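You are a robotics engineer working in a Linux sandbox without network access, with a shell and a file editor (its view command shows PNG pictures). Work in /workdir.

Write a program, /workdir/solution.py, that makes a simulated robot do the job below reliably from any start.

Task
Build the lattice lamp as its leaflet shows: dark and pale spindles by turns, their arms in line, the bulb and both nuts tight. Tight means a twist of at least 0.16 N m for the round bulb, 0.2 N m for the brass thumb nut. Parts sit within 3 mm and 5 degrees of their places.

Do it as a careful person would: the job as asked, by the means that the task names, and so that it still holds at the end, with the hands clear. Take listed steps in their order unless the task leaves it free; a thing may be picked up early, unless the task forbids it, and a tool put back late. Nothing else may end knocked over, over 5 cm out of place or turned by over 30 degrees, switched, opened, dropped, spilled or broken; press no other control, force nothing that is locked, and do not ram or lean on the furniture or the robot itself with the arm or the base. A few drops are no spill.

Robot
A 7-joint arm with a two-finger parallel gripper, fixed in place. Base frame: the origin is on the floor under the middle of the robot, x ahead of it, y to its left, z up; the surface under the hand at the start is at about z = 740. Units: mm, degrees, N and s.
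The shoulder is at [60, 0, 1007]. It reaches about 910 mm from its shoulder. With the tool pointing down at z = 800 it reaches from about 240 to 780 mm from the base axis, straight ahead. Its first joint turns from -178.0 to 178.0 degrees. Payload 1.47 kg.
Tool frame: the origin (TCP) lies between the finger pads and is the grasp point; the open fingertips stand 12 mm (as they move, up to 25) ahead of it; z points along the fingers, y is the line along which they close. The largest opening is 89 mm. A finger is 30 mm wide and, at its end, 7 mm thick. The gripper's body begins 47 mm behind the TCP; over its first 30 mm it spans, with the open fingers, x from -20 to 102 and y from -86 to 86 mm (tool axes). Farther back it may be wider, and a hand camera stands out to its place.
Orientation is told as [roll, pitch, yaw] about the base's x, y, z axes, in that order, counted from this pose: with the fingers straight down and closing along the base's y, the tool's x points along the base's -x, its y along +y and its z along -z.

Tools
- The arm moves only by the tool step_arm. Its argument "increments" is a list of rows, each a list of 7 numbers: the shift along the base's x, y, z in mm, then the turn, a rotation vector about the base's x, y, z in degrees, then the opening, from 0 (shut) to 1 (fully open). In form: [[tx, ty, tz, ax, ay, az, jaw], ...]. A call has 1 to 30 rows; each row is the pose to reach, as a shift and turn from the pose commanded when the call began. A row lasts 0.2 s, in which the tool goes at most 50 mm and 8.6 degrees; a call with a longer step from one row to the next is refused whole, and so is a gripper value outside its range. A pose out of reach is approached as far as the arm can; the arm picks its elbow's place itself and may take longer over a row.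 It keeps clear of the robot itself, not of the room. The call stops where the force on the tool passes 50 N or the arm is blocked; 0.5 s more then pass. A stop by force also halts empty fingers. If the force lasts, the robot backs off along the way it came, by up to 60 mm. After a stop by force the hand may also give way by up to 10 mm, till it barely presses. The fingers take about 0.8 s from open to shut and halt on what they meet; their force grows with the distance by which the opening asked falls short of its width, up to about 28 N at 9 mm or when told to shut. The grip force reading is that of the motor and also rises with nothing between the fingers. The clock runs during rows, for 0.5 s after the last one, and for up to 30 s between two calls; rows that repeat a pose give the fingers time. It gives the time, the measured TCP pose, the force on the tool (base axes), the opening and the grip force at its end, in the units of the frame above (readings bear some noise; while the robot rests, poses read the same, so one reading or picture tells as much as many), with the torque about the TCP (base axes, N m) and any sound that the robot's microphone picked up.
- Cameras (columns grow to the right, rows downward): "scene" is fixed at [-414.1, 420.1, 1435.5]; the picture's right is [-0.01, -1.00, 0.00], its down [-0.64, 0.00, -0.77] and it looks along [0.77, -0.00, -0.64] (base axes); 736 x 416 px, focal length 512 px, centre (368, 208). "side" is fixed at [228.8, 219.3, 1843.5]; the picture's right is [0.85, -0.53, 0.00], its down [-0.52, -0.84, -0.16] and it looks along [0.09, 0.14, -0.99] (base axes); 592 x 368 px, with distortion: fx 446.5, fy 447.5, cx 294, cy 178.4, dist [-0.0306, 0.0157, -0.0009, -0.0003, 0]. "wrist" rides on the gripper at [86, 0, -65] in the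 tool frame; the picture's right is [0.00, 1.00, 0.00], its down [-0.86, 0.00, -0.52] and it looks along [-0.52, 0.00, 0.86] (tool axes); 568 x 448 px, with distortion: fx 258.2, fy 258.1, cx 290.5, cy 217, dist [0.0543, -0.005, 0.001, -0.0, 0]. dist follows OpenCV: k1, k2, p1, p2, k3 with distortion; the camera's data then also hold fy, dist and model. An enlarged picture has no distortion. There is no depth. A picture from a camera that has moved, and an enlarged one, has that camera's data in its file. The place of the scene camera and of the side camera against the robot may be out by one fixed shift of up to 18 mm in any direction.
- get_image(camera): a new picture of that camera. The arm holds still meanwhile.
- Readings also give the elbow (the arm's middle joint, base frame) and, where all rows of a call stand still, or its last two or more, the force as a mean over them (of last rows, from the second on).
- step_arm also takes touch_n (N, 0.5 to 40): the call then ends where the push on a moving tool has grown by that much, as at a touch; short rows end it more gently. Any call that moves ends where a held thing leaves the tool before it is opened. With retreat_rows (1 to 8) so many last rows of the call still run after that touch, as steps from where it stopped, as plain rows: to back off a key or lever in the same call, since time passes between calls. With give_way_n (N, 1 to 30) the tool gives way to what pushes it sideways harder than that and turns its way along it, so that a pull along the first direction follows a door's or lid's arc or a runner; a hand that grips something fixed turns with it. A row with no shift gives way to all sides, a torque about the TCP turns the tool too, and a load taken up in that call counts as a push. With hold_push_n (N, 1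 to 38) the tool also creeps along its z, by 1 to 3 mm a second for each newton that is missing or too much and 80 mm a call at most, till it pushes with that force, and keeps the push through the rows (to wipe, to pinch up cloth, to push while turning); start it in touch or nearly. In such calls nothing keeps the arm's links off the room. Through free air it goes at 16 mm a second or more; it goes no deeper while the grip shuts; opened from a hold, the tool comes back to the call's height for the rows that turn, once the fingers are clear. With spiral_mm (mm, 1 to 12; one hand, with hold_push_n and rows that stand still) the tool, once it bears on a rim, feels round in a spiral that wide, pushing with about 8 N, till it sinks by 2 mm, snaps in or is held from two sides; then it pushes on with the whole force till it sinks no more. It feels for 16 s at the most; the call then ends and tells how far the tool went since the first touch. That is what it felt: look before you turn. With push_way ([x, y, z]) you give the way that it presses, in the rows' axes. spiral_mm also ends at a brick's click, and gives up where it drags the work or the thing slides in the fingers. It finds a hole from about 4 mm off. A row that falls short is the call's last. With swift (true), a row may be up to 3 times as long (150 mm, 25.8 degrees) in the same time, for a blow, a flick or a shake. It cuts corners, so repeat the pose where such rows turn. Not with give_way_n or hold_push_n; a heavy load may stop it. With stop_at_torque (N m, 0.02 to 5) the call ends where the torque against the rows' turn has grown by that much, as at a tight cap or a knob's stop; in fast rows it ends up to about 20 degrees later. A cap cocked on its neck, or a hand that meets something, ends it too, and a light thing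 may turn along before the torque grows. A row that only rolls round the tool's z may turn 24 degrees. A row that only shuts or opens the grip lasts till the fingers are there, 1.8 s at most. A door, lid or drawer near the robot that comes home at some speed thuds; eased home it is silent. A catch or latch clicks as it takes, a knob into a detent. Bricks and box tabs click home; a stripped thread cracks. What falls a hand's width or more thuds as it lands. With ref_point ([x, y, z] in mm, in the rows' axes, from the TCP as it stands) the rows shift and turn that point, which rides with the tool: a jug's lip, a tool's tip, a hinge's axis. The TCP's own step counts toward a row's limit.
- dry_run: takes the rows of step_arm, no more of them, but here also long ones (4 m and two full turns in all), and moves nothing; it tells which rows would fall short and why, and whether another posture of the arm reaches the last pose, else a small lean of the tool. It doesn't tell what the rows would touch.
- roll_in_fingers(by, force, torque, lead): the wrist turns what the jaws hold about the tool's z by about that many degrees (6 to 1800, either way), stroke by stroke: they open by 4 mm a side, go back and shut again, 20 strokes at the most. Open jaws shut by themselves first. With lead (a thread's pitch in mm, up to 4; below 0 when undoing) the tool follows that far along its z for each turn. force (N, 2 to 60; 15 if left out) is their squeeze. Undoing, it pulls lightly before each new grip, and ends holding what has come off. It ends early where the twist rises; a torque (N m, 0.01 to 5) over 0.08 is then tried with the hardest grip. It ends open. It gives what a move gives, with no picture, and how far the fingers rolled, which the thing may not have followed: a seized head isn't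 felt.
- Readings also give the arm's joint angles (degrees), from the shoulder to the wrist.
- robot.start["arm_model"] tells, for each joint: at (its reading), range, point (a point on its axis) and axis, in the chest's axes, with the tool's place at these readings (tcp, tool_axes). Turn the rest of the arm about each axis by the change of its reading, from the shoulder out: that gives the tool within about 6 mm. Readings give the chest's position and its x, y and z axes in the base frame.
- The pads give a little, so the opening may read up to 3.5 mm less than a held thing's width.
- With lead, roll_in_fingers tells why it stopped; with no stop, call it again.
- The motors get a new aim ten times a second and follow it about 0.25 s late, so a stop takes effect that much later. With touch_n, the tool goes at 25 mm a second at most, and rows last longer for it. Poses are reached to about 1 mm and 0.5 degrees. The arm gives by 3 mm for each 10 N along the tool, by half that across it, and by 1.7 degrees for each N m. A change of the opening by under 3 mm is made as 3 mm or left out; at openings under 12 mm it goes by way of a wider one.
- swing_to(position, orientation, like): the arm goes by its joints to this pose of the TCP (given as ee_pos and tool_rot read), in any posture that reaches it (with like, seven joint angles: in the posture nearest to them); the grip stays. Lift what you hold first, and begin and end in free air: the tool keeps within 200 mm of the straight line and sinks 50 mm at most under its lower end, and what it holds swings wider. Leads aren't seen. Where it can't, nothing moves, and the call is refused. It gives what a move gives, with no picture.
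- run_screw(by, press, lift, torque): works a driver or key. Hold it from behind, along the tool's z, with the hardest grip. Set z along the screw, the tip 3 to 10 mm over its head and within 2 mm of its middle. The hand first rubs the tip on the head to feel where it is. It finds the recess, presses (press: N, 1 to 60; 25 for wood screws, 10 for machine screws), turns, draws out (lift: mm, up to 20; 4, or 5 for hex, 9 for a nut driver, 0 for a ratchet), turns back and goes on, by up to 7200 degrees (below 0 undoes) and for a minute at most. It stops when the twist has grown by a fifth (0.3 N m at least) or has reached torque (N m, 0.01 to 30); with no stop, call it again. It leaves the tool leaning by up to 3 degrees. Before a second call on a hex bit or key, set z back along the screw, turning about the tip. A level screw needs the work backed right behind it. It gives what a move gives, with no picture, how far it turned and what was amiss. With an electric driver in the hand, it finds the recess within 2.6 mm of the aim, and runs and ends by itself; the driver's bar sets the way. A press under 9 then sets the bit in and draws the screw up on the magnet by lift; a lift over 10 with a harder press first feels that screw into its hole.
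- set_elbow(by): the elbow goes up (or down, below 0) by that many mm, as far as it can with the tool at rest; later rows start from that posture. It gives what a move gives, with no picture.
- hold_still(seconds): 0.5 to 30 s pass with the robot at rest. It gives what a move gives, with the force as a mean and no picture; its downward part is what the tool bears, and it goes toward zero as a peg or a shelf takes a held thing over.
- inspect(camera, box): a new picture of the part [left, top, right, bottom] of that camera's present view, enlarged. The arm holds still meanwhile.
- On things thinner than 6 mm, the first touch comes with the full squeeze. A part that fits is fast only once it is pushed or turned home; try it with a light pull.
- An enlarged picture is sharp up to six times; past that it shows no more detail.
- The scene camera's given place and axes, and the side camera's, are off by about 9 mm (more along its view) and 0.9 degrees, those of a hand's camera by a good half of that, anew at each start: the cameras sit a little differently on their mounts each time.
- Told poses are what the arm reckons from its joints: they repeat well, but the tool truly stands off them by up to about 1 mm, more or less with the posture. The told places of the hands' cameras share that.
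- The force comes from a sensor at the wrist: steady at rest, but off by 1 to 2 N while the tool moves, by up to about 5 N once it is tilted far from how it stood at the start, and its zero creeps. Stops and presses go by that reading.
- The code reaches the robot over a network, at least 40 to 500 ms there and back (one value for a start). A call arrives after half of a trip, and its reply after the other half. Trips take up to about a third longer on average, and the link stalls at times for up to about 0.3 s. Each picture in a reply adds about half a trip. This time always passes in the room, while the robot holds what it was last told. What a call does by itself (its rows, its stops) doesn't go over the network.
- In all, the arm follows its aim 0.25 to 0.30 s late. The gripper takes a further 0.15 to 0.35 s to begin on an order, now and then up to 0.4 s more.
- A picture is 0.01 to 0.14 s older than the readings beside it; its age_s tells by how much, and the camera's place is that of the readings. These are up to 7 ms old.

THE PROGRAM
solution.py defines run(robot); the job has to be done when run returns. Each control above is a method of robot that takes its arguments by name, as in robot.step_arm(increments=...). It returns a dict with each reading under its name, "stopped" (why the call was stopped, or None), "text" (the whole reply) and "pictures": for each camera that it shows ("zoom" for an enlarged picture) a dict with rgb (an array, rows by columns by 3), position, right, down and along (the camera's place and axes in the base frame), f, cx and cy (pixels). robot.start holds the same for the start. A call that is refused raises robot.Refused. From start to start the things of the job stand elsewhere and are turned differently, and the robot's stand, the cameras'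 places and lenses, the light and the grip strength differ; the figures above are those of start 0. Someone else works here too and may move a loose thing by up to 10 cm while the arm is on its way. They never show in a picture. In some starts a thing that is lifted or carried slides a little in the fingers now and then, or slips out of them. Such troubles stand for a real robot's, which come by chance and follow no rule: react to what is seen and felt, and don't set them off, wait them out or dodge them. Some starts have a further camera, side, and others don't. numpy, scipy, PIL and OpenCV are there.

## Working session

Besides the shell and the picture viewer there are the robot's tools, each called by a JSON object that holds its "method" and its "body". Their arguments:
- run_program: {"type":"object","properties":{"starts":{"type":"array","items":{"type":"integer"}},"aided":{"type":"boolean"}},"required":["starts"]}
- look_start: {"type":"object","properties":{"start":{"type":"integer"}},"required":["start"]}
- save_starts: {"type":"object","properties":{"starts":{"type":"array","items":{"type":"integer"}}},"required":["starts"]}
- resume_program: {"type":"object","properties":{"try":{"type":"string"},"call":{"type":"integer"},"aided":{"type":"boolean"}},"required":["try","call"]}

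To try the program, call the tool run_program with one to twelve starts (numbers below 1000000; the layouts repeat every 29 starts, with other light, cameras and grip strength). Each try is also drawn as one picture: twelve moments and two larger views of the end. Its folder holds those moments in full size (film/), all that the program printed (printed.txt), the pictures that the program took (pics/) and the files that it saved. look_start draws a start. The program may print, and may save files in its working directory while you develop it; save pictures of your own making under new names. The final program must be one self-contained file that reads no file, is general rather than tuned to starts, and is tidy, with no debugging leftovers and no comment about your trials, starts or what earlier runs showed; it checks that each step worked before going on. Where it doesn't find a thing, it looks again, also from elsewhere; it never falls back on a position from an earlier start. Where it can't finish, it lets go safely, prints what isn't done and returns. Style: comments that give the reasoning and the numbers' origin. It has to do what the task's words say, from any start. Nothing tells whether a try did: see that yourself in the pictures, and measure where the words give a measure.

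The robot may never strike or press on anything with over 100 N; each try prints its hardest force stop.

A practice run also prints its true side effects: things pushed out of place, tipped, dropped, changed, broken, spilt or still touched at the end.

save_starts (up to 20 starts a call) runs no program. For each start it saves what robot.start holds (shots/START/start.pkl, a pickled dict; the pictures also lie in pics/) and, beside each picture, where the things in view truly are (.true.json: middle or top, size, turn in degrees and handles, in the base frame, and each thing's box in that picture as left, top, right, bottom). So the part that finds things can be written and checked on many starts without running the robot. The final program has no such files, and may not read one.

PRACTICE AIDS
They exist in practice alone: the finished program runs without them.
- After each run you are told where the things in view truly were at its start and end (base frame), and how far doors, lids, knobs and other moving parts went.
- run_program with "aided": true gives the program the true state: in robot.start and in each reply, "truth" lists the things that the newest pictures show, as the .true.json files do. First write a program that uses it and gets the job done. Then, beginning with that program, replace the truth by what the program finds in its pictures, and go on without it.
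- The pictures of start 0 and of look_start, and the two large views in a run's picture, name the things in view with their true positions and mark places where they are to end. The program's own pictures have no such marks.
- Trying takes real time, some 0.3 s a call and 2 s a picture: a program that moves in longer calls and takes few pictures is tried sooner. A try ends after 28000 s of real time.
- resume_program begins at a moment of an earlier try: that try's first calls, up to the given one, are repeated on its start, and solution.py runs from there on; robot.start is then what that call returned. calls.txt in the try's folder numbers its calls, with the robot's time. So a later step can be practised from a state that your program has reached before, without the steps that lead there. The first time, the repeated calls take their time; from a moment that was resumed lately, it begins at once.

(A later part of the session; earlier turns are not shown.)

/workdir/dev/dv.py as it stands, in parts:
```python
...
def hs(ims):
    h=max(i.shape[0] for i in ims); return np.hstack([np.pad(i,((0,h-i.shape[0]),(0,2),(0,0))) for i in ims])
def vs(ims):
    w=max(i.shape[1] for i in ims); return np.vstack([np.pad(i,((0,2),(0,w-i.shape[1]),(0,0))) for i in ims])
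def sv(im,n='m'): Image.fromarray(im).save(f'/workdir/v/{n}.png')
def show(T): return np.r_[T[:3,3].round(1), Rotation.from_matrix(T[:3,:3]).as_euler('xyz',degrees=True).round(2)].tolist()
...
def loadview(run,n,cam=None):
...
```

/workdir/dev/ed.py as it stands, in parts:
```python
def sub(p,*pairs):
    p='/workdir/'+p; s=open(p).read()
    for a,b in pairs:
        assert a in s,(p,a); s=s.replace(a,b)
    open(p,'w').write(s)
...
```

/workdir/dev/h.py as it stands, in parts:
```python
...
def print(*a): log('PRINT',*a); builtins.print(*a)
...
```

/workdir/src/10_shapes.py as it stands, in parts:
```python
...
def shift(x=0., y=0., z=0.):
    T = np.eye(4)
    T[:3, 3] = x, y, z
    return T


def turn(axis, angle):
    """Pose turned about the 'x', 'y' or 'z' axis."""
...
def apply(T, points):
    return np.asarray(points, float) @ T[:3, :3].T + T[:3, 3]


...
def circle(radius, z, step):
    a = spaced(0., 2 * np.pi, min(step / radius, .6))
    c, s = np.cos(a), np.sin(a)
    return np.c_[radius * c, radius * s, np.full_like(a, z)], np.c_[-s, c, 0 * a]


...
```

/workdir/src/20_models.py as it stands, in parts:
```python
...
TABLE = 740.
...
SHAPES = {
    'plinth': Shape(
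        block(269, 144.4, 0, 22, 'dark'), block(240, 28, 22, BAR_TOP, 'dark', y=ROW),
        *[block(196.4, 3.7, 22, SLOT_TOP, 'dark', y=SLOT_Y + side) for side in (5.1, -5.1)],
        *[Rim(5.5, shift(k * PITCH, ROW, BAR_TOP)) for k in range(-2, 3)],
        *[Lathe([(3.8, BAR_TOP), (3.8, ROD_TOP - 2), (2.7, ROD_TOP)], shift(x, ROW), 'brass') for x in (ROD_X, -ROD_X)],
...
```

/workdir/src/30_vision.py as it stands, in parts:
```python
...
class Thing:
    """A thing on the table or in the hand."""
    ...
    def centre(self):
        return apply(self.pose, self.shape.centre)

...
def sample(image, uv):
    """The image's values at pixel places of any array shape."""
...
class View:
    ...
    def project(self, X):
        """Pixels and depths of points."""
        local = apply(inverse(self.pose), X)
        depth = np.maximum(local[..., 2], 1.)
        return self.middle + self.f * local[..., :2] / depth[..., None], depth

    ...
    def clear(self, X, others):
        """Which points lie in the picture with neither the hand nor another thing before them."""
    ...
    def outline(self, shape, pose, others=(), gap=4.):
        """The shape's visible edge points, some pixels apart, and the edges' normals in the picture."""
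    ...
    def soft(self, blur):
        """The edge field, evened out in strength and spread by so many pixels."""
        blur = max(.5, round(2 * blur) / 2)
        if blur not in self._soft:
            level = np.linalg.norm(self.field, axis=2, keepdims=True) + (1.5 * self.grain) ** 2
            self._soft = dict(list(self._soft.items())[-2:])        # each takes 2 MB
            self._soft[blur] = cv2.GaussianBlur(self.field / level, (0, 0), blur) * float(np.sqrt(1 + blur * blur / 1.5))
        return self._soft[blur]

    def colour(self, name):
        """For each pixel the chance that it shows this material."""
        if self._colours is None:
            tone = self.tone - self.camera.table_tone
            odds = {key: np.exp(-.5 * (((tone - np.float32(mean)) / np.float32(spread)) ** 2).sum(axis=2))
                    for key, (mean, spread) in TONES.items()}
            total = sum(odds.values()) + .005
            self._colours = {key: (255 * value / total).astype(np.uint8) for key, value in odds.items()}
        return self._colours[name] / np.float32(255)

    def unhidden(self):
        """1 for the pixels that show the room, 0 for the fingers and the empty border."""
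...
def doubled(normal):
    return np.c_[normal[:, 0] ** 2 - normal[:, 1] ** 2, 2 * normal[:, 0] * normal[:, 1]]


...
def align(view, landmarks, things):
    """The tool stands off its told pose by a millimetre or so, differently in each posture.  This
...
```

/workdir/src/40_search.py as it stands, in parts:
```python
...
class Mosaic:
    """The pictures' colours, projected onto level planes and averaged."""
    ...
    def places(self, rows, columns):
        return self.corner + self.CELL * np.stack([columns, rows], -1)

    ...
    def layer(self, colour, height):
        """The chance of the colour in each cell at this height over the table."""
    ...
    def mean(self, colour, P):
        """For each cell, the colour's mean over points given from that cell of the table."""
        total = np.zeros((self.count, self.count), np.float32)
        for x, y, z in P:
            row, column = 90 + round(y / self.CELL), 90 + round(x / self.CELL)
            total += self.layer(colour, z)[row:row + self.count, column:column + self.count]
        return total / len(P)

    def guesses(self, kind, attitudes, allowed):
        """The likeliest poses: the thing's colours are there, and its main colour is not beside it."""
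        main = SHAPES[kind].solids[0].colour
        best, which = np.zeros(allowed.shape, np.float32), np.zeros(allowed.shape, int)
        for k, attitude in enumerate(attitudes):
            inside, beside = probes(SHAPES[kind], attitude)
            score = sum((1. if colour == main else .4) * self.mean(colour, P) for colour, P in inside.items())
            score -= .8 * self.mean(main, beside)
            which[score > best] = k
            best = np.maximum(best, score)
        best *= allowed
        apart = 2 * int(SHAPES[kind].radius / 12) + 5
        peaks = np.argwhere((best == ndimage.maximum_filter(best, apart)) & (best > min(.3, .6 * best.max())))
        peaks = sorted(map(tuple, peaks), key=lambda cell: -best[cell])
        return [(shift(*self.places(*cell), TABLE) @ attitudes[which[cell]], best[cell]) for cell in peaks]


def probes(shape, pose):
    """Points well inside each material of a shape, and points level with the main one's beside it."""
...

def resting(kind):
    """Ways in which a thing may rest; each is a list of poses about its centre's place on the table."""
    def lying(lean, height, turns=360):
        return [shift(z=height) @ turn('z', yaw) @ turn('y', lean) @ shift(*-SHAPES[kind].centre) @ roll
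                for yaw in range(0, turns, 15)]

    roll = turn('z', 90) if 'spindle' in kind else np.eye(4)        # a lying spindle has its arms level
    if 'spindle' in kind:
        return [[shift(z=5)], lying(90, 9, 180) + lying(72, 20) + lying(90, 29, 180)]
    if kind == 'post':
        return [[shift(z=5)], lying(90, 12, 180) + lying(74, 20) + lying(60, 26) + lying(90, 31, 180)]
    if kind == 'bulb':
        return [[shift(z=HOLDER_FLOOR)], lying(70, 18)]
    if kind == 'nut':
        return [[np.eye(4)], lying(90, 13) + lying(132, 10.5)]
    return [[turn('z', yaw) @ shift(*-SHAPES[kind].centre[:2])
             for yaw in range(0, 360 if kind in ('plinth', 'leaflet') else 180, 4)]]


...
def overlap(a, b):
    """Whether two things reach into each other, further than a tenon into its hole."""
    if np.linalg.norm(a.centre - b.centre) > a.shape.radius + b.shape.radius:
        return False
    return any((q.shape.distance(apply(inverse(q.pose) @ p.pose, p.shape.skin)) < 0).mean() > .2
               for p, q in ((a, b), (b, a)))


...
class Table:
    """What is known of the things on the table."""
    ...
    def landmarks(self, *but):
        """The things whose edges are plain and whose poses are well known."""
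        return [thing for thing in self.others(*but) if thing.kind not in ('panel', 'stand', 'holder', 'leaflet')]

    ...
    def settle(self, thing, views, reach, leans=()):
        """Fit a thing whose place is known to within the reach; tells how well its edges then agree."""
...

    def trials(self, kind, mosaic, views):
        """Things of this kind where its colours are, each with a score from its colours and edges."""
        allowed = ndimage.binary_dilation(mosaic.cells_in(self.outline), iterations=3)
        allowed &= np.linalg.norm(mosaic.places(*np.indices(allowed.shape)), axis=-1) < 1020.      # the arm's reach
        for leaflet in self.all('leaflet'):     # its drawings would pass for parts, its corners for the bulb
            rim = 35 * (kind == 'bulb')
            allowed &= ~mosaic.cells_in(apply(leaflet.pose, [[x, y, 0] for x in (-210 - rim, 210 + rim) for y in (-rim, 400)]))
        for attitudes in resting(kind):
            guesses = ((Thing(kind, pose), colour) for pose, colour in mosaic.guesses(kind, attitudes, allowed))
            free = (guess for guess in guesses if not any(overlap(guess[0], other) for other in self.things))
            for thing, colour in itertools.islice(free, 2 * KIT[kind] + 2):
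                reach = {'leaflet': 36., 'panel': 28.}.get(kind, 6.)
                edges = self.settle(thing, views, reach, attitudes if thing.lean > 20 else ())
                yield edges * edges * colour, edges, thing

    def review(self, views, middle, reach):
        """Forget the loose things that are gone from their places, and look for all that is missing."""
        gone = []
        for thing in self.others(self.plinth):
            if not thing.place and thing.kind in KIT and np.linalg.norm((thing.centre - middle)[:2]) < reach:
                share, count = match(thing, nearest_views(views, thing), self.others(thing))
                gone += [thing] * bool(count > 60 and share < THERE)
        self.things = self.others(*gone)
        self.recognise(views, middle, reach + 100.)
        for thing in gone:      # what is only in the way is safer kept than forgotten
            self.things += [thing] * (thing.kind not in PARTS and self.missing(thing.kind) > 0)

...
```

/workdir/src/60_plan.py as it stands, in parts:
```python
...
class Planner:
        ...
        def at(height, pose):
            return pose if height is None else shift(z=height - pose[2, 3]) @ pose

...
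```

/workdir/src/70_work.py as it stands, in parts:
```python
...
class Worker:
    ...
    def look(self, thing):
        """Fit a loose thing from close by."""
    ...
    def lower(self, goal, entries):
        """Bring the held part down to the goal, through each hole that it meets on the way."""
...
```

View /workdir/v/m.png

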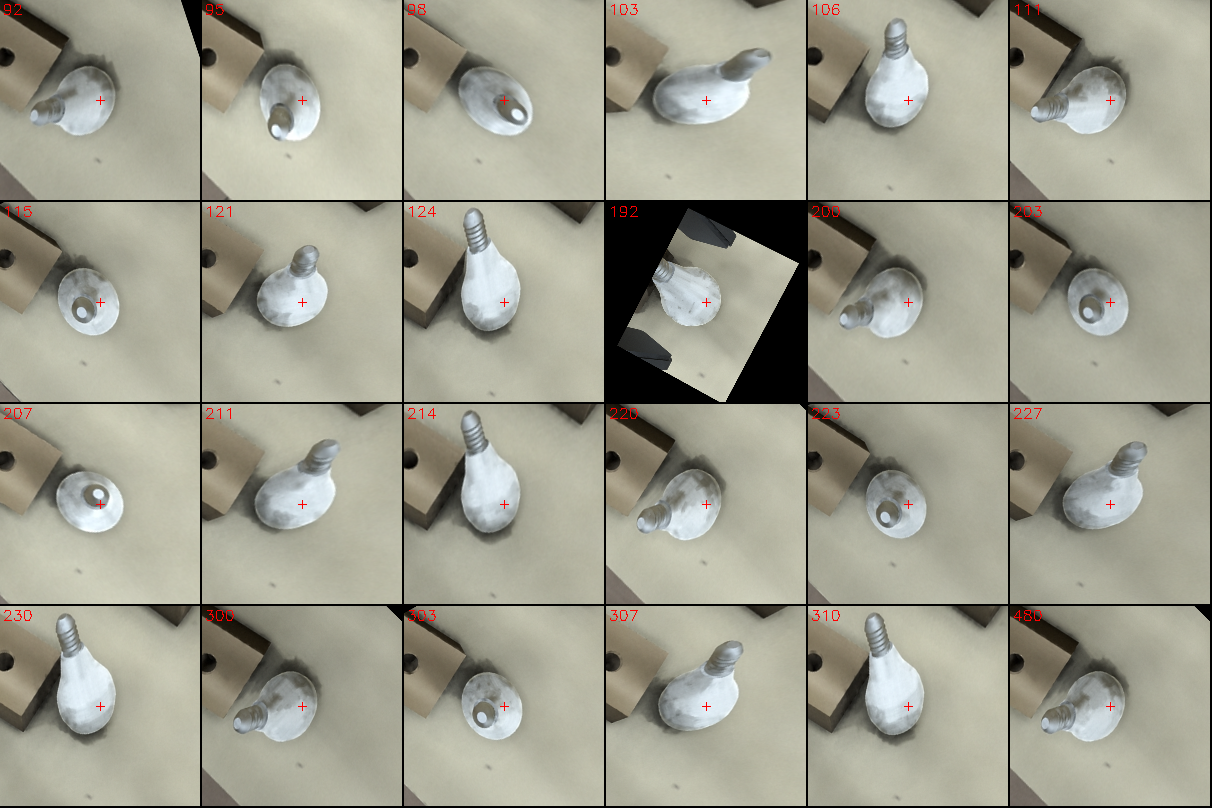

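```bash
cd /workdir; cp -r src src_bak_1130; cat src/10_shapes.py; grep -c "not seen to sit right" runs/03*/log.txt runs/04*/log.txt | grep -v ':0'
```

```text
import collections
import contextlib
import functools
import itertools

import numpy as np
import cv2
from scipy import ndimage
from scipy.spatial import ConvexHull
from scipy.spatial.transform import Rotation

# ---------------------------------------------------------------------------
# Geometry.  Lengths are mm, angles degrees, forces N.  A pose is a 4x4 matrix.
# ---------------------------------------------------------------------------
UP = np.array([0., 0., 1.])


def unit(v):
    v = np.asarray(v, float)
    return v / np.maximum(np.linalg.norm(v, axis=-1, keepdims=True), 1e-9)


def wrap(angle):
    return (angle + 180.) % 360. - 180.


def bearing(v):
    return np.degrees(np.arctan2(v[1], v[0]))


def angle_between(a, b):
    return np.degrees(np.arccos(np.clip(np.dot(unit(a), unit(b)), -1., 1.)))


def shift(x=0., y=0., z=0.):
    T = np.eye(4)
    T[:3, 3] = x, y, z
    return T


def turn(axis, angle):
    """Pose turned about the 'x', 'y' or 'z' axis."""
    i, j = {'x': (1, 2), 'y': (2, 0), 'z': (0, 1)}[axis]
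    T = np.eye(4)
    T[i, i] = T[j, j] = np.cos(np.radians(angle))
    T[j, i] = np.sin(np.radians(angle))
    T[i, j] = -T[j, i]
    return T


def twist(v):
    """Pose from a shift and a rotation vector in radians."""
    T = shift(*v[:3])
    T[:3, :3] = cv2.Rodrigues(np.array(v[3:], float))[0]
    return T


def untwist(T):
    return np.r_[T[:3, 3], Rotation.from_matrix(T[:3, :3]).as_rotvec()]


def inverse(T):
    out = np.eye(4)
    out[:3, :3] = T[:3, :3].T
    out[:3, 3] = -T[:3, :3].T @ T[:3, 3]
    return out


def apply(T, points):
    return np.asarray(points, float) @ T[:3, :3].T + T[:3, 3]


def spaced(lo, hi, step):
    """Middles of equal pieces of lo..hi, none longer than step."""
    n = max(1, int(np.ceil((hi - lo) / step)))
    return lo + (np.arange(n) + .5) * (hi - lo) / n


def circle(radius, z, step):
    a = spaced(0., 2 * np.pi, min(step / radius, .6))
    c, s = np.cos(a), np.sin(a)
    return np.c_[radius * c, radius * s, np.full_like(a, z)], np.c_[-s, c, 0 * a]


def thinned(P, step):
    """One of the points from each cube of this size."""
    return P[np.unique(np.round(P / step), axis=0, return_index=True)[1]]


class Box:
    """A block; the spans are given in the frame 'at'."""

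    def __init__(self, x, y, z, at=np.eye(4), colour=None):
        spans = np.array([x, y, z], float)
        self.half = (spans[:, 1] - spans[:, 0]) / 2
        self.at = at @ shift(*spans.mean(axis=1))
        self.colour = colour

    def distance(self, P):
        q = np.abs(P) - self.half
        return np.linalg.norm(np.maximum(q, 0.), axis=-1) + np.minimum(q.max(axis=-1), 0.)

    def edges(self, eye, step):
        """Points and directions of the edges that border a face turned to the eye."""
        points, ways = [np.zeros((0, 3))], [np.zeros((0, 3))]
        for k in range(3):
            i, j = (k + 1) % 3, (k + 2) % 3
            along = spaced(-self.half[k], self.half[k], step)
            for si, sj in ((1, 1), (1, -1), (-1, 1), (-1, -1)):
                if si * eye[i] > self.half[i] or sj * eye[j] > self.half[j]:
                    P = np.zeros((len(along), 3))
                    P[:, k], P[:, i], P[:, j] = along, si * self.half[i], sj * self.half[j]
                    points.append(P)
                    ways.append(np.tile(np.eye(3)[k], (len(P), 1)))
        return np.vstack(points), np.vstack(ways)

    def skin(self, step):
        ticks = [np.linspace(-h, h, int(np.ceil(2 * h / step)) + 1) for h in self.half]
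        P = np.stack(np.meshgrid(*ticks), -1).reshape(-1, 3)
        return P[self.distance(P) > -1e-6]


class Lathe:
    """A turned shape about z; the profile lists (radius, z) with z rising."""

    def __init__(self, profile, at=np.eye(4), colour=None):
        r, z = np.array(profile, float).T
        middle = (z[0] + z[-1]) / 2
        self.r, self.z = np.r_[0., r, 0.], np.r_[z[0], z, z[-1]] - middle
        self.half = np.array([r.max(), r.max(), self.z[-1]])
        self.at = at @ shift(z=middle)
        self.colour = colour
        self.normal = unit(np.c_[np.diff(self.z), -np.diff(self.r)])

    def distance(self, P):
        radial = np.hypot(P[..., 0], P[..., 1]) - np.interp(P[..., 2], self.z[1:-1], self.r[1:-1])
        return np.maximum(radial, np.abs(P[..., 2]) - self.half[2])

    def edges(self, eye, step):
        """Creases, and the outline where the surface turns away from the eye."""
        points, ways = [np.zeros((0, 3))], [np.zeros((0, 3))]
        for i in range(1, len(self.r) - 1):
            P, way = circle(self.r[i], self.z[i], step)
            outward = (P[:, :2] * (eye[:2] - P[:, :2])).sum(axis=1) / self.r[i]
            before, after = (n[0] * outward + n[1] * (eye[2] - self.z[i]) > 0 for n in self.normal[i - 1:i + 1])
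            crease = self.normal[i - 1] @ self.normal[i] < .75      # bends by over 41 degrees
            keep = (before | after) if crease else (before != after)
            points.append(P[keep])
            ways.append(way[keep])
            nr, nz = self.normal[i]
            cos = (self.r[i] + nz / max(nr, 1e-6) * (self.z[i] - eye[2])) / max(np.hypot(*eye[:2]), 1e-6)
            if nr > 1e-6 and abs(cos) < 1:
                for a in np.arctan2(eye[1], eye[0]) + np.arccos(cos) * np.array([1, -1]):
                    A, B = (np.array([self.r[k] * np.cos(a), self.r[k] * np.sin(a), self.z[k]]) for k in (i, i + 1))
                    part = spaced(0., 1., step / np.linalg.norm(B - A))
                    points.append(A + part[:, None] * (B - A))
                    ways.append(np.tile(unit(B - A), (len(part), 1)))
        return np.vstack(points), np.vstack(ways)

    def skin(self, step):
        rings = []
        for i in range(len(self.r) - 1):
            length = np.hypot(self.r[i + 1] - self.r[i], self.z[i + 1] - self.z[i])
            for t in np.linspace(0, 1, int(np.ceil(length / step)) + 1)[1:]:
                radius = max(.1, self.r[i] + t * (self.r[i + 1] - self.r[i]))
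                rings.append(circle(radius, self.z[i] + t * (self.z[i + 1] - self.z[i]), step)[0])
        return np.vstack(rings)


class Rim:
    """The mouth of a hole that opens toward z: an edge to see, no solid."""

    def __init__(self, radius, at):
        self.radius, self.at = radius, at

    def edges(self, eye, step):
        P, way = circle(self.radius, 0., step / 2)
        return (P, way) if eye[2] > .2 * np.linalg.norm(eye) else (P[:0], way[:0])


class Lines:
    """Straight edges that are always in sight, each given by its two ends."""

    def __init__(self, ends):
        self.ends = np.array(ends, float)
        self.centre, self.radius = self.ends.mean(axis=(0, 1)), 50.

    def edges(self, eye, step):
        parts = [spaced(0., 1., step / np.linalg.norm(b - a))[:, None] for a, b in self.ends]
        return (np.vstack([a + t * (b - a) for (a, b), t in zip(self.ends, parts)]),
                np.vstack([0 * t + unit(b - a) for (a, b), t in zip(self.ends, parts)]))


class Shape:
    """Solids and rims in one frame."""

    def __init__(self, *pieces):
        self.pieces = pieces
        self.solids = [p for p in pieces if not isinstance(p, Rim)]
        self.skin = np.vstack([apply(s.at, s.skin(5.)) for s in self.solids])
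        self.centre = (self.skin.min(axis=0) + self.skin.max(axis=0)) / 2
        self.radius = np.linalg.norm(self.skin - self.centre, axis=1).max()

    def distance(self, P):
        return np.min([s.distance(apply(inverse(s.at), P)) for s in self.solids], axis=0)

    def hides(self, eye, P):
        """Which of the points are hidden from the eye, both given in the shape's frame."""
        hidden = np.zeros(len(P), bool)
        for solid in self.solids:
            back = inverse(solid.at)
            start = apply(back, P)
            ray = unit(apply(back, eye) - start)
            ray[np.abs(ray) < 1e-9] = 1e-9
            ends = np.stack([(-solid.half - start) / ray, (solid.half - start) / ray])
            near = np.maximum(ends.min(axis=0).max(axis=1), 0.)
            far = np.minimum(ends.max(axis=0).min(axis=1), np.linalg.norm(eye - P, axis=1))
            hit = np.flatnonzero(~hidden & (far > near + .3))
            if len(hit):
                t = near[hit, None] + (far - near)[hit, None] * spaced(0., 1., 1 / 3 if isinstance(solid, Box) else 1 / 24)
                depth = solid.distance(start[hit, None] + t[..., None] * ray[hit, None])
                hidden[hit] = depth.min(axis=1) < -.25
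        return hidden

    def edges(self, eye, step):
        found = [(p.at, p.edges(apply(inverse(p.at), eye), step)) for p in self.pieces]
        P = np.vstack([apply(at, e[0]) for at, e in found])
        way = np.vstack([e[1] @ at[:3, :3].T for at, e in found])
        seen = ~self.hides(eye, P)
        return P[seen], way[seen]
runs/030_start3/log.txt:2
runs/030_start7/log.txt:1
runs/031_start12/log.txt:1
runs/033_start13/log.txt:1
runs/034_start13/log.txt:1
runs/036_start38/log.txt:1
runs/036_start47/log.txt:3
runs/037_start34/log.txt:2
runs/037_start36/log.txt:1
runs/037_start37/log.txt:1
runs/038_start20/log.txt:6
runs/038_start21/log.txt:2
runs/038_start22/log.txt:1
runs/040_start26/log.txt:1
```

```bash
cd /workdir; for s in 6 4; do echo == $s; grep -v '^  #\|^  +\|^refit\|^in hand\|^lowered\|^take\|^CHECKPOINT.*BUILD\|^judge.*True\|^look\|^plan\|^  rej' runs/042_start$s/log.txt | cut -c1-170 | awk '/DROPPED/{f=1} f' | head -36; done; grep -n -B3 'was blocked' runs/042_start6/log.txt | cut -c1-260 | head -20
```

```text
== 6
PRINT DROPPED dark spindle [361.0, 370.1, 989.4]
PRINT lower spindle 1: the part slipped out
CHECKPOINT 252 RECOVER lower spindle 1 t 503.1
TRUTH [(' plinth', [439.0, 363.0, 845.0], 0), ('spindle', [468.0, 285.0, 813.0], 0), ('spindle', [417.0, 409.0, 773.0], 90), ('ed post', [332.0, 394.0, 813.0], 0), ('ed p
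judge 274 lower spindle 1 False 0.17/837 [-1.6, 0.6, 2.1, 0.7, 0.0, 1.4] TRUE [62.7, 34.5, -42.0] tilt 90 vs 0.6 yaw 81.6
recognise 14s missing {'dark spindle': 1} gone []
recognise 4s missing {'dark spindle': 1} gone []
recognise 4s missing {'dark spindle': 1} gone []
recognise 2s missing {'dark spindle': 1} gone []
recognise 18s missing {'dark spindle': 1} gone []
recognise 2s missing {'dark spindle': 1} gone []
recognise 4s missing {'dark spindle': 1} gone []
recognise 4s missing {'dark spindle': 1} gone []
PRINT lower spindle 3: the part slipped out
CHECKPOINT 534 RECOVER lower spindle 3 t 1011.3
TRUTH [('spindle', [275.0, 796.0, 780.0], 1), ('spindle', [354.0, 716.0, 780.0], 0)]
recognise 5s missing {'dark spindle': 1} gone []
+ dark spindle 0.21/0.65 [275.6, 794.6, 740.0, -0.0, 0.0, 78.3] TRUE [-0.6, 1.4, 0.0] tilt 0 vs 0.0 yaw -0.3
recognise 7s missing {'dark spindle': 1} gone []
recognise 2s missing {'dark spindle': 1} gone []
recognise 1s missing {'dark spindle': 1} gone []
recognise 18s missing {'dark spindle': 1} gone []
recognise 3s missing {'dark spindle': 1} gone []
recognise 6s missing {'dark spindle': 1} gone []
recognise 2s missing {'dark spindle': 1} gone []
PRINT DROPPED pale spindle [675.0, 116.6, 895.4]
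PRINT lower spindle 2: the part slipped out
CHECKPOINT 792 RECOVER lower spindle 2 t 1444.8
TRUTH [('spindle', [576.0, 221.0, 791.0], 0), ('spindle', [609.0, 186.0, 791.0], 0), ('spindle', [579.0, 118.0, 780.0], 0), ('spindle', [676.0, 117.0, 791.0], 0), ('ed po
recognise 8s missing {'dark spindle': 1} gone []
+ pale spindle 0.13/0.63 [675.2, 116.2, 750.9, 0.0, -0.0, 134.2] TRUE [0.8, 0.8, 0.1] tilt 0 vs 0.0 yaw -0.2
recognise 5s missing {'dark spindle': 1} gone []
recognise 4s missing {'dark spindle': 1} gone []
recognise 5s missing {'dark spindle': 1} gone []
recognise 16s missing {'dark spindle': 1} gone []
recognise 2s missing {'dark spindle': 1} gone []
== 4
PRINT DROPPED post [474.3, 441.6, 891.8]
PRINT lower right post: the part slipped out
CHECKPOINT 162 RECOVER lower right post t 349.0
TRUTH [('spindle', [331.0, 527.0, 791.0], 0), ('spindle', [390.0, 577.0, 780.0], 0), ('spindle', [400.0, 461.0, 791.0], 0), ('spindle', [513.0, 440.0, 780.0], 0), ('ed po
recognise 6s missing {'post': 1} gone []
+ post 0.35/0.70 [451.2, 510.3, 751.8, -109.3, 90.0, 0.8] TRUE [-0.6, 0.6, -0.9] tilt 90 vs 90.0
recognise 7s missing {'post': 1} gone []
recognise 6s missing {} gone []
+ post 0.29/0.67 [437.4, 484.7, 751.7, -176.1, 90.0, -54.5] TRUE [-0.1, -0.1, -0.8] tilt 90 vs 90.0
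PRINT lower right post: the part is not where it was
CHECKPOINT 222 RECOVER lower right post t 463.9
TRUTH [('spindle', [351.0, 648.0, 780.0], 0), ('spindle', [331.0, 527.0, 791.0], 0), ('spindle', [390.0, 577.0, 780.0], 0), ('spindle', [400.0, 461.0, 791.0], 0), ('ed po
recognise 7s missing {'post': 1} gone []
recognise 3s missing {'post': 1} gone []
recognise 3s missing {'post': 1} gone []
recognise 4s missing {'post': 1} gone []
recognise 10s missing {'post': 1} gone []
recognise 3s missing {} gone []
+ post 0.34/0.73 [233.7, 482.6, 751.6, -94.0, 90.0, -55.1] TRUE [0.2, -0.1, -0.7] tilt 90 vs 90.0
PRINT upper left post: no grip has room
CHECKPOINT 596 RECOVER upper left post t 1055.8
TRUTH [(' plinth', [511.0, 198.0, 845.0], 0), ('spindle', [535.0, 117.0, 813.0], 0), ('spindle', [430.0, 216.0, 813.0], 0), ('spindle', [482.0, 167.0, 813.0], 0), ('spind
recognise 0s missing {} gone []
PRINT upper left post: no grip has room
CHECKPOINT 618 RECOVER upper left post t 1088.5
TRUTH [('ed post', [440.0, 540.0, 751.0], 90), ('ed post', [421.0, 511.0, 751.0], 90)]
recognise 0s missing {} gone []
PRINT upper left post: no grip has room
CHECKPOINT 638 RECOVER upper left post t 1117.6
TRUTH [('ed post', [440.0, 540.0, 751.0], 90), ('ed post', [421.0, 511.0, 751.0], 90)]
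recognise 0s missing {} gone []
PRINT upper left post: no grip has room
CHECKPOINT 659 RECOVER upper left post t 1147.4
TRUTH [('ed post', [440.0, 540.0, 751.0], 90), ('ed post', [421.0, 511.0, 751.0], 90)]
recognise 0s missing {} gone []
PRINT upper left post: no grip has room
1313-  #1740 14x[32.6,-47.1,-7.8,-27.2,-33.3,89,1] -> [-154.4,654.4,973.9] F[0.4,0.7,0.2] T[-0.08,0.07,-0.01] w88.4 j[93,43,33,62,-35,74,-115] 
1314-  #1741 set_elbow{'by': 200} -> [-154.6,654.3,974] F[0.3,0.6,0.2] T[-0.08,0.06,0.01] w88.4  
1315-  #1744 20x[52.1,9.6,8.3,19.9,31.4,-143.6,1] -> [-102.4,664.4,981.9] F[0,0.8,0.2] T[-0.1,0.01,0] w88.4 j[109,36,-3,68,-11,66,19] 
1316:  #1745 17x[44.4,4.9,7.2,19.6,28.4,-121.3,1] -> [-84.1,666.9,985.6] F[0.2,0.6,0.2] T[-0.06,0.05,0] w88.4 j[111,35,-8,69,-8,66,68] stopped in row 9: the arm was blocked (arm near the robot's body); the commanded pose is now the measured one
1317:PRINT upper spindle 2: stopped in row 9: the arm was blocked (arm near the robot's body); the commanded pose is now the measured one
--
1320-  #1747 3x[0,0,94.4,0,0,0,1] -> [-83.6,666.6,1079.8] F[0.1,0.2,0.7] T[-0.04,0.03,0] w88.4  
1321-  #1748 1x[0.5,-0.3,0,0,0,0,1] -> [-83.8,666.6,1079.3] F[0.2,0.2,0] T[-0.01,0.03,0] w88.4  
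1322-  #1749 1x[0,0,0,0,0,0,1] -> [-83.8,666.6,1079.4] F[0,0.4,0.2] T[-0.05,0.01,-0.01] w88.4  
1323:  #1750 11x[-119,-7,-119,-12.5,-34.5,66.7,1] -> [-89.4,666.2,1074.8] F[-0.2,0.4,-1.1] T[-0.02,0.01,0] w88.4 j[110,39,-6,48,-8,83,63] stopped in row 2: the arm was blocked (arm near the robot's body); the commanded pose is now the measured one
1324:PRINT upper spindle 2: stopped in row 2: the arm was blocked (arm near the robot's body); the commanded pose is now the measured one
```

```bash
cd /workdir; cat dev/ed.py
python3 - <<'EOF'
exec(open('dev/ed.py').read())
sub('src/30_vision.py',
('''        if blur not in self._soft:
            level = np.linalg.norm(self.field, axis=2, keepdims=True) + (1.5 * self.grain) ** 2
            self._soft = dict(list(self._soft.items())[-2:])        # each takes 2 MB
            self._soft[blur] = cv2.GaussianBlur(self.field / level, (0, 0), blur) * float(np.sqrt(1 + blur * blur / 1.5))
        return self._soft[blur]
''','''        if blur not in self._soft:
            self._soft = dict(list(self._soft.items())[-2:])        # each takes 2 MB
            self._soft[blur] = cv2.GaussianBlur(self.evened(), (0, 0), blur) * float(np.sqrt(1 + blur * blur / 1.5))
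        return self._soft[blur]

    def evened(self):
        return self.field / (np.linalg.norm(self.field, axis=2, keepdims=True) + (1.5 * self.grain) ** 2)

    def unexplained(self, things, blur):
        """The soft edge field without the edges of the hand and of these things."""
        mask = self.unhidden()
        for thing in things:
            X = self.outline(thing.shape, thing.pose, [other for other in things if other is not thing], 2.)[0]
            for uv in self.project(X)[0]:
                cv2.circle(mask, tuple(map(round, uv)), 3, 0, -1)
        return cv2.GaussianBlur(self.evened() * mask[..., None], (0, 0), blur)
'''))
EOF
cat > dev/t42.py <<'EOF'
exec(open('/workdir/dev/dv.py').read())
def case(run,ns):
    V=[loadview(run,ns[0])]; cam=V[0].camera; V+=[loadview(run,n,cam) for n in ns[1:]]
    tb=Table(cam); tb.things=V[-1].things; tb.plinth=tb.things[0]; tb.outline=V[-1].d['outline']
    for v in V: align(v,tb.landmarks(),tb.things)
    return tb,V
import os
def after(run,n,count):
    ns=sorted(int(f[:-4]) for f in os.listdir(f'/workdir/runs/{run}/v') if f.endswith('.pkl')); return [k for k in ns if k>n][:count]
if __name__=='__main__':
    tb,V=case('042_start6',after('042_start6',252,9)); print([v.f for v in V],V[0].rgb.shape)
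    c=np.array([417,409,773.]); ims=[]
    for v in V:
        uv,d=v.project(c); u,w=uv.astype(int); r=int(75*v.f/d); f=np.linalg.norm(v.unexplained(tb.things,1.5),axis=2)
        cr=lambda im:cv2.resize(cv2.getRectSubPix(im,(2*r,2*r),(float(u),float(w))),(200,200))
        ims.append(vs([cr((255*(v.rgb/255.)**.6).astype('uint8')),cr(np.dstack([(f*400).clip(0,255).astype('uint8')]*3))]))
    sv(vs([hs(ims[:5]),hs(ims[5:])]))
EOF
python3 dev/t42.py
```

```text
def sub(p,*pairs):
    p='/workdir/'+p; s=open(p).read()
    for a,b in pairs:
        assert a in s,(p,a); s=s.replace(a,b)
    open(p,'w').write(s)
def cut(p,a,b,new):
    p='/workdir/'+p; s=open(p).read(); i=s.index(a); j=s.index(b,i) if b else len(s); open(p,'w').write(s[:i]+new+s[j:])
[436.3, 434.7, 434.7, 434.7, 434.7, 434.7, 433.1, 434.7, 436.3] (447, 568, 3)
```

View /workdir/v/m.png

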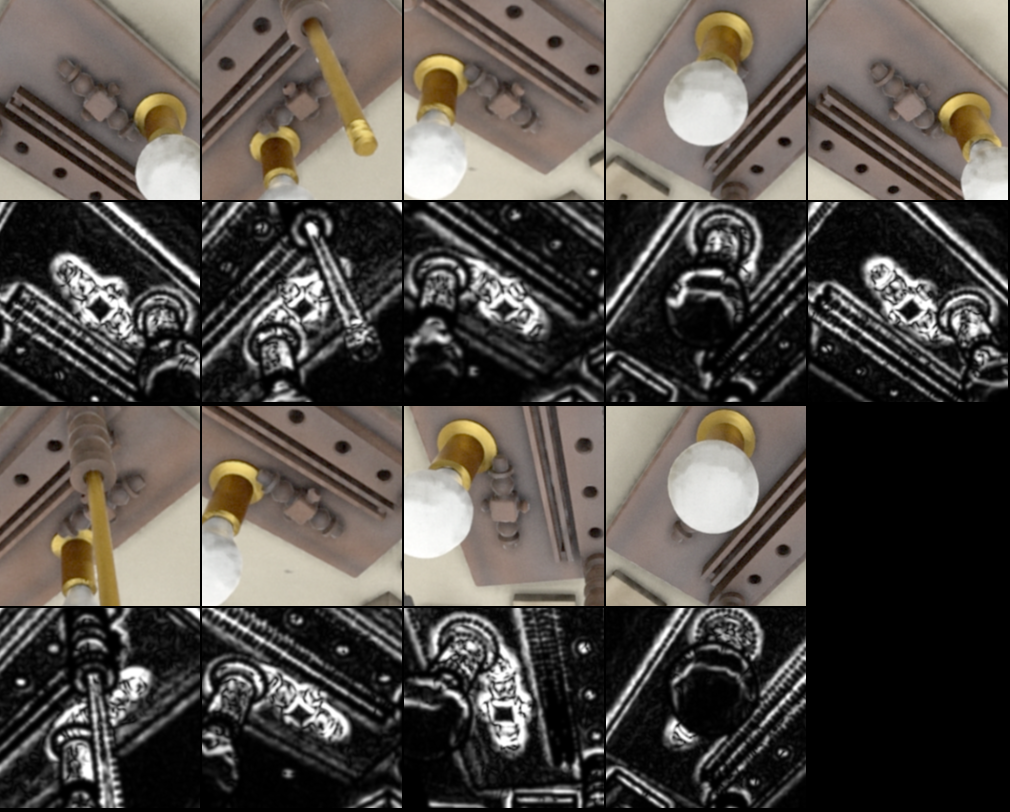

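```bash
cd /workdir; python3 - <<'EOF'
exec(open('dev/ed.py').read())
sub('src/40_search.py',
('''    def guesses(self, kind, attitudes, allowed):''','''    def perches(self, kind, things, allowed):
        """Where a fallen part may lie, on or against anything: for each attitude, the places of its centre.

        Over each cell of its colour it is let down until it touches; a long part rests where no other lean brings it lower."""
        shape, long = SHAPES[kind], kind not in ('bulb', 'nut')
        ground = np.zeros((self.count + 180,) * 2, np.float32)
        P = np.vstack([apply(thing.pose, thing.shape.skin) for thing in things]) - [*self.corner, TABLE]
        cells = np.clip(np.round(P[:, :2] / self.CELL).astype(int) + 90, 0, len(ground) - 1)
        np.maximum.at(ground, (cells[:, 1], cells[:, 0]), P[:, 2])
        ground = ndimage.grey_closing(ground, 3).ravel()
        coloured = np.max([self.layer(shape.solids[0].colour, height) for height in range(12, 61, 12)], axis=0) > .45
        rows, columns = np.nonzero(coloured & np.pad(allowed, 90))
        for yaw in range(0, 180 if long else 360, 15):
            attitudes = [tipped(kind, yaw, lean) for lean in np.arange(0., 180. + (not long), 7.5 if long else 15.)]
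            heights = []
            for attitude in attitudes:
                P = apply(attitude, shape.skin)
                P = P[P[:, 2].argsort()]
                steps, lowest = np.unique(np.round(P[:, :2] / self.CELL).astype(int) @ [1, len(coloured)], return_index=True)
                heights.append((ground[(rows * len(coloured) + columns)[:, None] + steps] - np.float32(P[lowest, 2])).max(axis=1))
            rests = (heights < ndimage.minimum_filter1d(heights, 3, axis=0, mode='wrap') + .3) | (not long)
            for attitude, height, rest in zip(attitudes, heights, rests & (np.array(heights) < 70.)):
                if rest.any():
                    yield attitude, np.c_[self.places(rows[rest] - 90, columns[rest] - 90), TABLE + height[rest]]

    def guesses(self, kind, attitudes, allowed):'''),
('''def resting(kind):
    """Ways in which a thing may rest; each is a list of poses about its centre's place on the table."""
    def lying(lean, height, turns=360):
        return [shift(z=height) @ turn('z', yaw) @ turn('y', lean) @ shift(*-SHAPES[kind].centre) @ roll
                for yaw in range(0, turns, 15)]

    roll = turn('z', 90) if 'spindle' in kind else np.eye(4)        # a lying spindle has its arms level
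''','''def tipped(kind, yaw, lean):
    """A pose about the thing's centre; a lying spindle has its arms level."""
    return turn('z', yaw) @ turn('y', lean) @ shift(*-SHAPES[kind].centre) @ turn('z', 90. * ('spindle' in kind))


def resting(kind):
    """Usual ways in which a thing rests; each is a list of poses about its centre's place on the table."""
    def lying(lean, height, turns=360):
        return [shift(z=height) @ tipped(kind, yaw, lean) for yaw in range(0, turns, 15)]

'''),
('''    def review(self, views, middle, reach):''','''    def fallen(self, kind, mosaic, views):
        """Like the trials, for a part in any pose: it lies where there are edges that no known thing explains."""
        shape, found = SHAPES[kind], []
        fields = [view.unexplained(self.things, 1.5) for view in views]
        for attitude, centres in mosaic.perches(kind, self.things, self.allowed(kind, mosaic)):
            middle, score, count = np.r_[mosaic.places(*[mosaic.count / 2] * 2), TABLE], 0., 20.
            for view, field in zip(views, fields):
                X, normal = view.outline(shape, shift(*middle) @ attitude, gap=9.)
                score += (sample(field, view.project(X - middle + centres[:, None])[0]) * doubled(normal)).sum(axis=(1, 2))
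                count += len(X)
            found += [(score[k] / np.sqrt(count), shift(*centres[k]) @ attitude) for k in np.argsort(score)[-30:]]
        tried = []
        for score, pose in sorted(found, key=lambda pair: -pair[0]):
            thing = Thing(kind, pose)
            if sum(np.linalg.norm(thing.centre - centre) < 20. for centre in tried) < 3:
                tried.append(thing.centre)
                edges = self.settle(thing, views, 3.)
                colour = np.mean([mosaic.colour_at(thing)])
                thing.coarse = score
                yield edges * edges * colour, edges, thing
                if len(tried) == 9:
                    return

    def review(self, views, middle, reach):'''),
('''        """Things of this kind where its colours are, each with a score from its colours and edges."""
        allowed = ndimage''','''        """The cells in which to look."""
        allowed = ndimage'''),
('''    def trials(self, kind, mosaic, views):
        """The cells''','''    def allowed(self, kind, mosaic):
        """The cells'''),
('''        for attitudes in resting(kind):
            guesses = ((Thing(kind, pose), colour) for pose, colour in mosaic.guesses(kind, attitudes, allowed))''',
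'''        return allowed

    def trials(self, kind, mosaic, views):
        """Things of this kind where its colours are, each with a score from its colours and edges."""
        for attitudes in resting(kind):
            guesses = ((Thing(kind, pose), colour) for pose, colour in mosaic.guesses(kind, attitudes, self.allowed(kind, mosaic)))'''),
('''                colour = np.mean([mosaic.colour_at(thing)])
''','''                core = apply(thing.pose, probes(shape, np.eye(4))[0][shape.solids[0].colour])
                colour = np.concatenate([sample(view.colour(shape.solids[0].colour)[..., None],
                                                view.project(core[view.clear(core, self.things)])[0]) for view in views] + [[[0.]]]).mean()
'''))
EOF
cat > dev/t43.py <<'EOF'
__name__='x'; exec(open('/workdir/dev/t42.py').read())
def tryit(run,n,count,kind,spot,reach=240.,drop=None):
    tb,V=case(run,after(run,n,count)); t0=time.time()
    if drop: tb.things=[t for t in tb.things if not drop(t)]
    m=Mosaic(V,np.array(spot),reach); R=list(tb.fallen(kind,m,V)); print(run,kind,f'{time.time()-t0:.1f}s')
    for s,e,t in R: print(f'   coarse {t.coarse:.2f} score {s:.2f} edges {e:.2f}',t.centre.round(),round(t.lean),'overlap' if any(overlap(t,o) for o in tb.things) else '')
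    return tb,V,R
if sys.argv[1:]==['all']:
    tryit('042_start6',252,9,'dark spindle',(361,370,760))
    tryit('042_start10',476,5,'post',(329,444,760))
    tryit('042_start14',83,5,'bulb',(693,-103,760))
    tryit('042_start4',162,5,'post',(474,441,760))
    tryit('042_start10',311,9,'dark spindle',(507,394,760))
EOF
python3 dev/t43.py all
```

```text
042_start6 dark spindle 36.3s
   coarse 1.97 score 0.10 edges 0.33 [416. 406. 777.] 103 
   coarse 1.87 score 0.25 edges 0.53 [417. 408. 773.] 90 
   coarse 1.76 score 0.07 edges 0.28 [416. 409. 784.] 120 
   coarse 1.72 score 0.04 edges 0.21 [407. 421. 770.] 92 
   coarse 1.55 score 0.04 edges 0.22 [408. 421. 770.] 92 
   coarse 1.40 score 0.04 edges 0.21 [421. 409. 792.] 45 
   coarse 1.38 score 0.05 edges 0.25 [422. 392. 801.] 164 
   coarse 1.36 score 0.04 edges 0.20 [407. 421. 770.] 92 
   coarse 1.35 score 0.03 edges 0.18 [400. 419. 794.] 40 
042_start10 post 9.3s
   coarse 5.64 score 0.49 edges 0.72 [261. 458. 764.] 90 
   coarse 4.09 score 0.49 edges 0.72 [261. 458. 764.] 90 
   coarse 3.28 score 0.12 edges 0.35 [268. 461. 764.] 90 
   coarse 2.94 score 0.07 edges 0.33 [235. 451. 764.] 90 
   coarse 2.84 score 0.07 edges 0.33 [235. 451. 764.] 90 
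   coarse 2.54 score 0.09 edges 0.35 [287. 465. 764.] 89 
   coarse 2.50 score 0.07 edges 0.32 [237. 451. 763.] 84 
   coarse 2.00 score 0.09 edges 0.35 [287. 465. 764.] 89 
   coarse 1.91 score 0.04 edges 0.25 [251. 458. 783.] 0 
042_start14 bulb 6.8s
   coarse 6.46 score 0.32 edges 0.71 [ 752. -128.  778.] 149 
   coarse 6.30 score 0.32 edges 0.71 [ 752. -128.  778.] 149 
   coarse 6.25 score 0.31 edges 0.70 [ 752. -128.  778.] 149 
   coarse 3.42 score 0.10 edges 0.41 [ 758. -118.  764.] 90 
   coarse 3.16 score 0.13 edges 0.44 [ 773. -137.  758.] 70 
   coarse 3.15 score 0.13 edges 0.44 [ 773. -139.  758.] 70 
   coarse 3.14 score 0.11 edges 0.41 [ 755. -149.  758.] 70 
   coarse 3.09 score 0.08 edges 0.37 [ 744. -141.  758.] 70 
   coarse 3.05 score 0.07 edges 0.35 [ 757. -119.  758.] 70 
042_start4 post 14.2s
   coarse 3.65 score 0.42 edges 0.67 [421. 511. 752.] 90 
   coarse 2.83 score 0.42 edges 0.67 [421. 511. 752.] 90 
   coarse 2.75 score 0.42 edges 0.67 [421. 511. 752.] 90 
   coarse 2.48 score 0.06 edges 0.29 [438. 546. 768.] 128 
   coarse 2.12 score 0.11 edges 0.36 [437. 550. 752.] 90 
   coarse 2.02 score 0.05 edges 0.26 [438. 546. 770.] 134 
   coarse 1.95 score 0.11 edges 0.36 [437. 550. 752.] 90 
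   coarse 1.88 score 0.11 edges 0.36 [436. 552. 752.] 90 
   coarse 1.77 score 0.07 edges 0.30 [433. 543. 768.] 128 
042_start10 dark spindle 24.1s
   coarse 1.57 score 0.61 edges 0.81 [439. 620. 780.] 0 
   coarse 1.57 score 0.60 edges 0.81 [439. 620. 780.] 0 
   coarse 1.41 score 0.60 edges 0.81 [439. 620. 780.] 0 
   coarse 1.07 score 0.00 edges 0.19 [699. 449. 764.] 83 
   coarse 1.06 score 0.01 edges 0.14 [525. 366. 774.] 142 
   coarse 0.99 score 0.01 edges 0.16 [594. 400. 792.] 45 
   coarse 0.93 score 0.03 edges 0.21 [534. 395. 775.] 106 
   coarse 0.91 score 0.00 edges 0.19 [703. 446. 763.] 83 
   coarse 0.91 score 0.01 edges 0.17 [446. 219. 766.] 88 
```

```bash
cd /workdir; cat > dev/t44.py <<'EOF'
__name__='x'; exec(open('/workdir/dev/t42.py').read())
tb,V=case('042_start10',after('042_start10',311,9))
print([(t.kind,t.centre.round()) for t in tb.things if 'dark' in t.kind])
c=np.array([544,393,758.]); ims=[]
for v in V:
    uv,d=v.project(c); u,w=uv.astype(int); r=int(75*v.f/d); f=np.linalg.norm(v.unexplained(tb.things,1.5),axis=2)
    cr=lambda im:cv2.resize(cv2.getRectSubPix(im,(2*r,2*r),(float(u),float(w))),(200,200))
    ims.append(vs([cr((255*(v.rgb/255.)**.6).astype('uint8')),cr(np.dstack([(f*400).clip(0,255).astype('uint8')]*3))]))
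sv(vs([hs(ims[:5]),hs(ims[5:])]))
m=Mosaic(V,np.array([507,394,760.]),240.)
for A,C in m.perches('dark spindle',tb.things,tb.allowed('dark spindle',m)):
    d=np.linalg.norm(C-c,axis=1)
    if d.min()<3 and abs(A[:3,2]@(Rotation.from_euler('xyz',[71.6,-3.5,52.7],degrees=True).as_matrix()[:,2]))>.97: print(show(A),C[d.argmin()])
EOF
python3 dev/t44.py
```

```text
[('dark spindle', array([376., 679., 780.])), ('dark spindle', array([554., 313., 813.])), ('dark spindle', array([607., 362., 813.])), ('dark spindle', array([501., 265., 813.])), ('dark spindle', array([544., 393., 758.]))]
```

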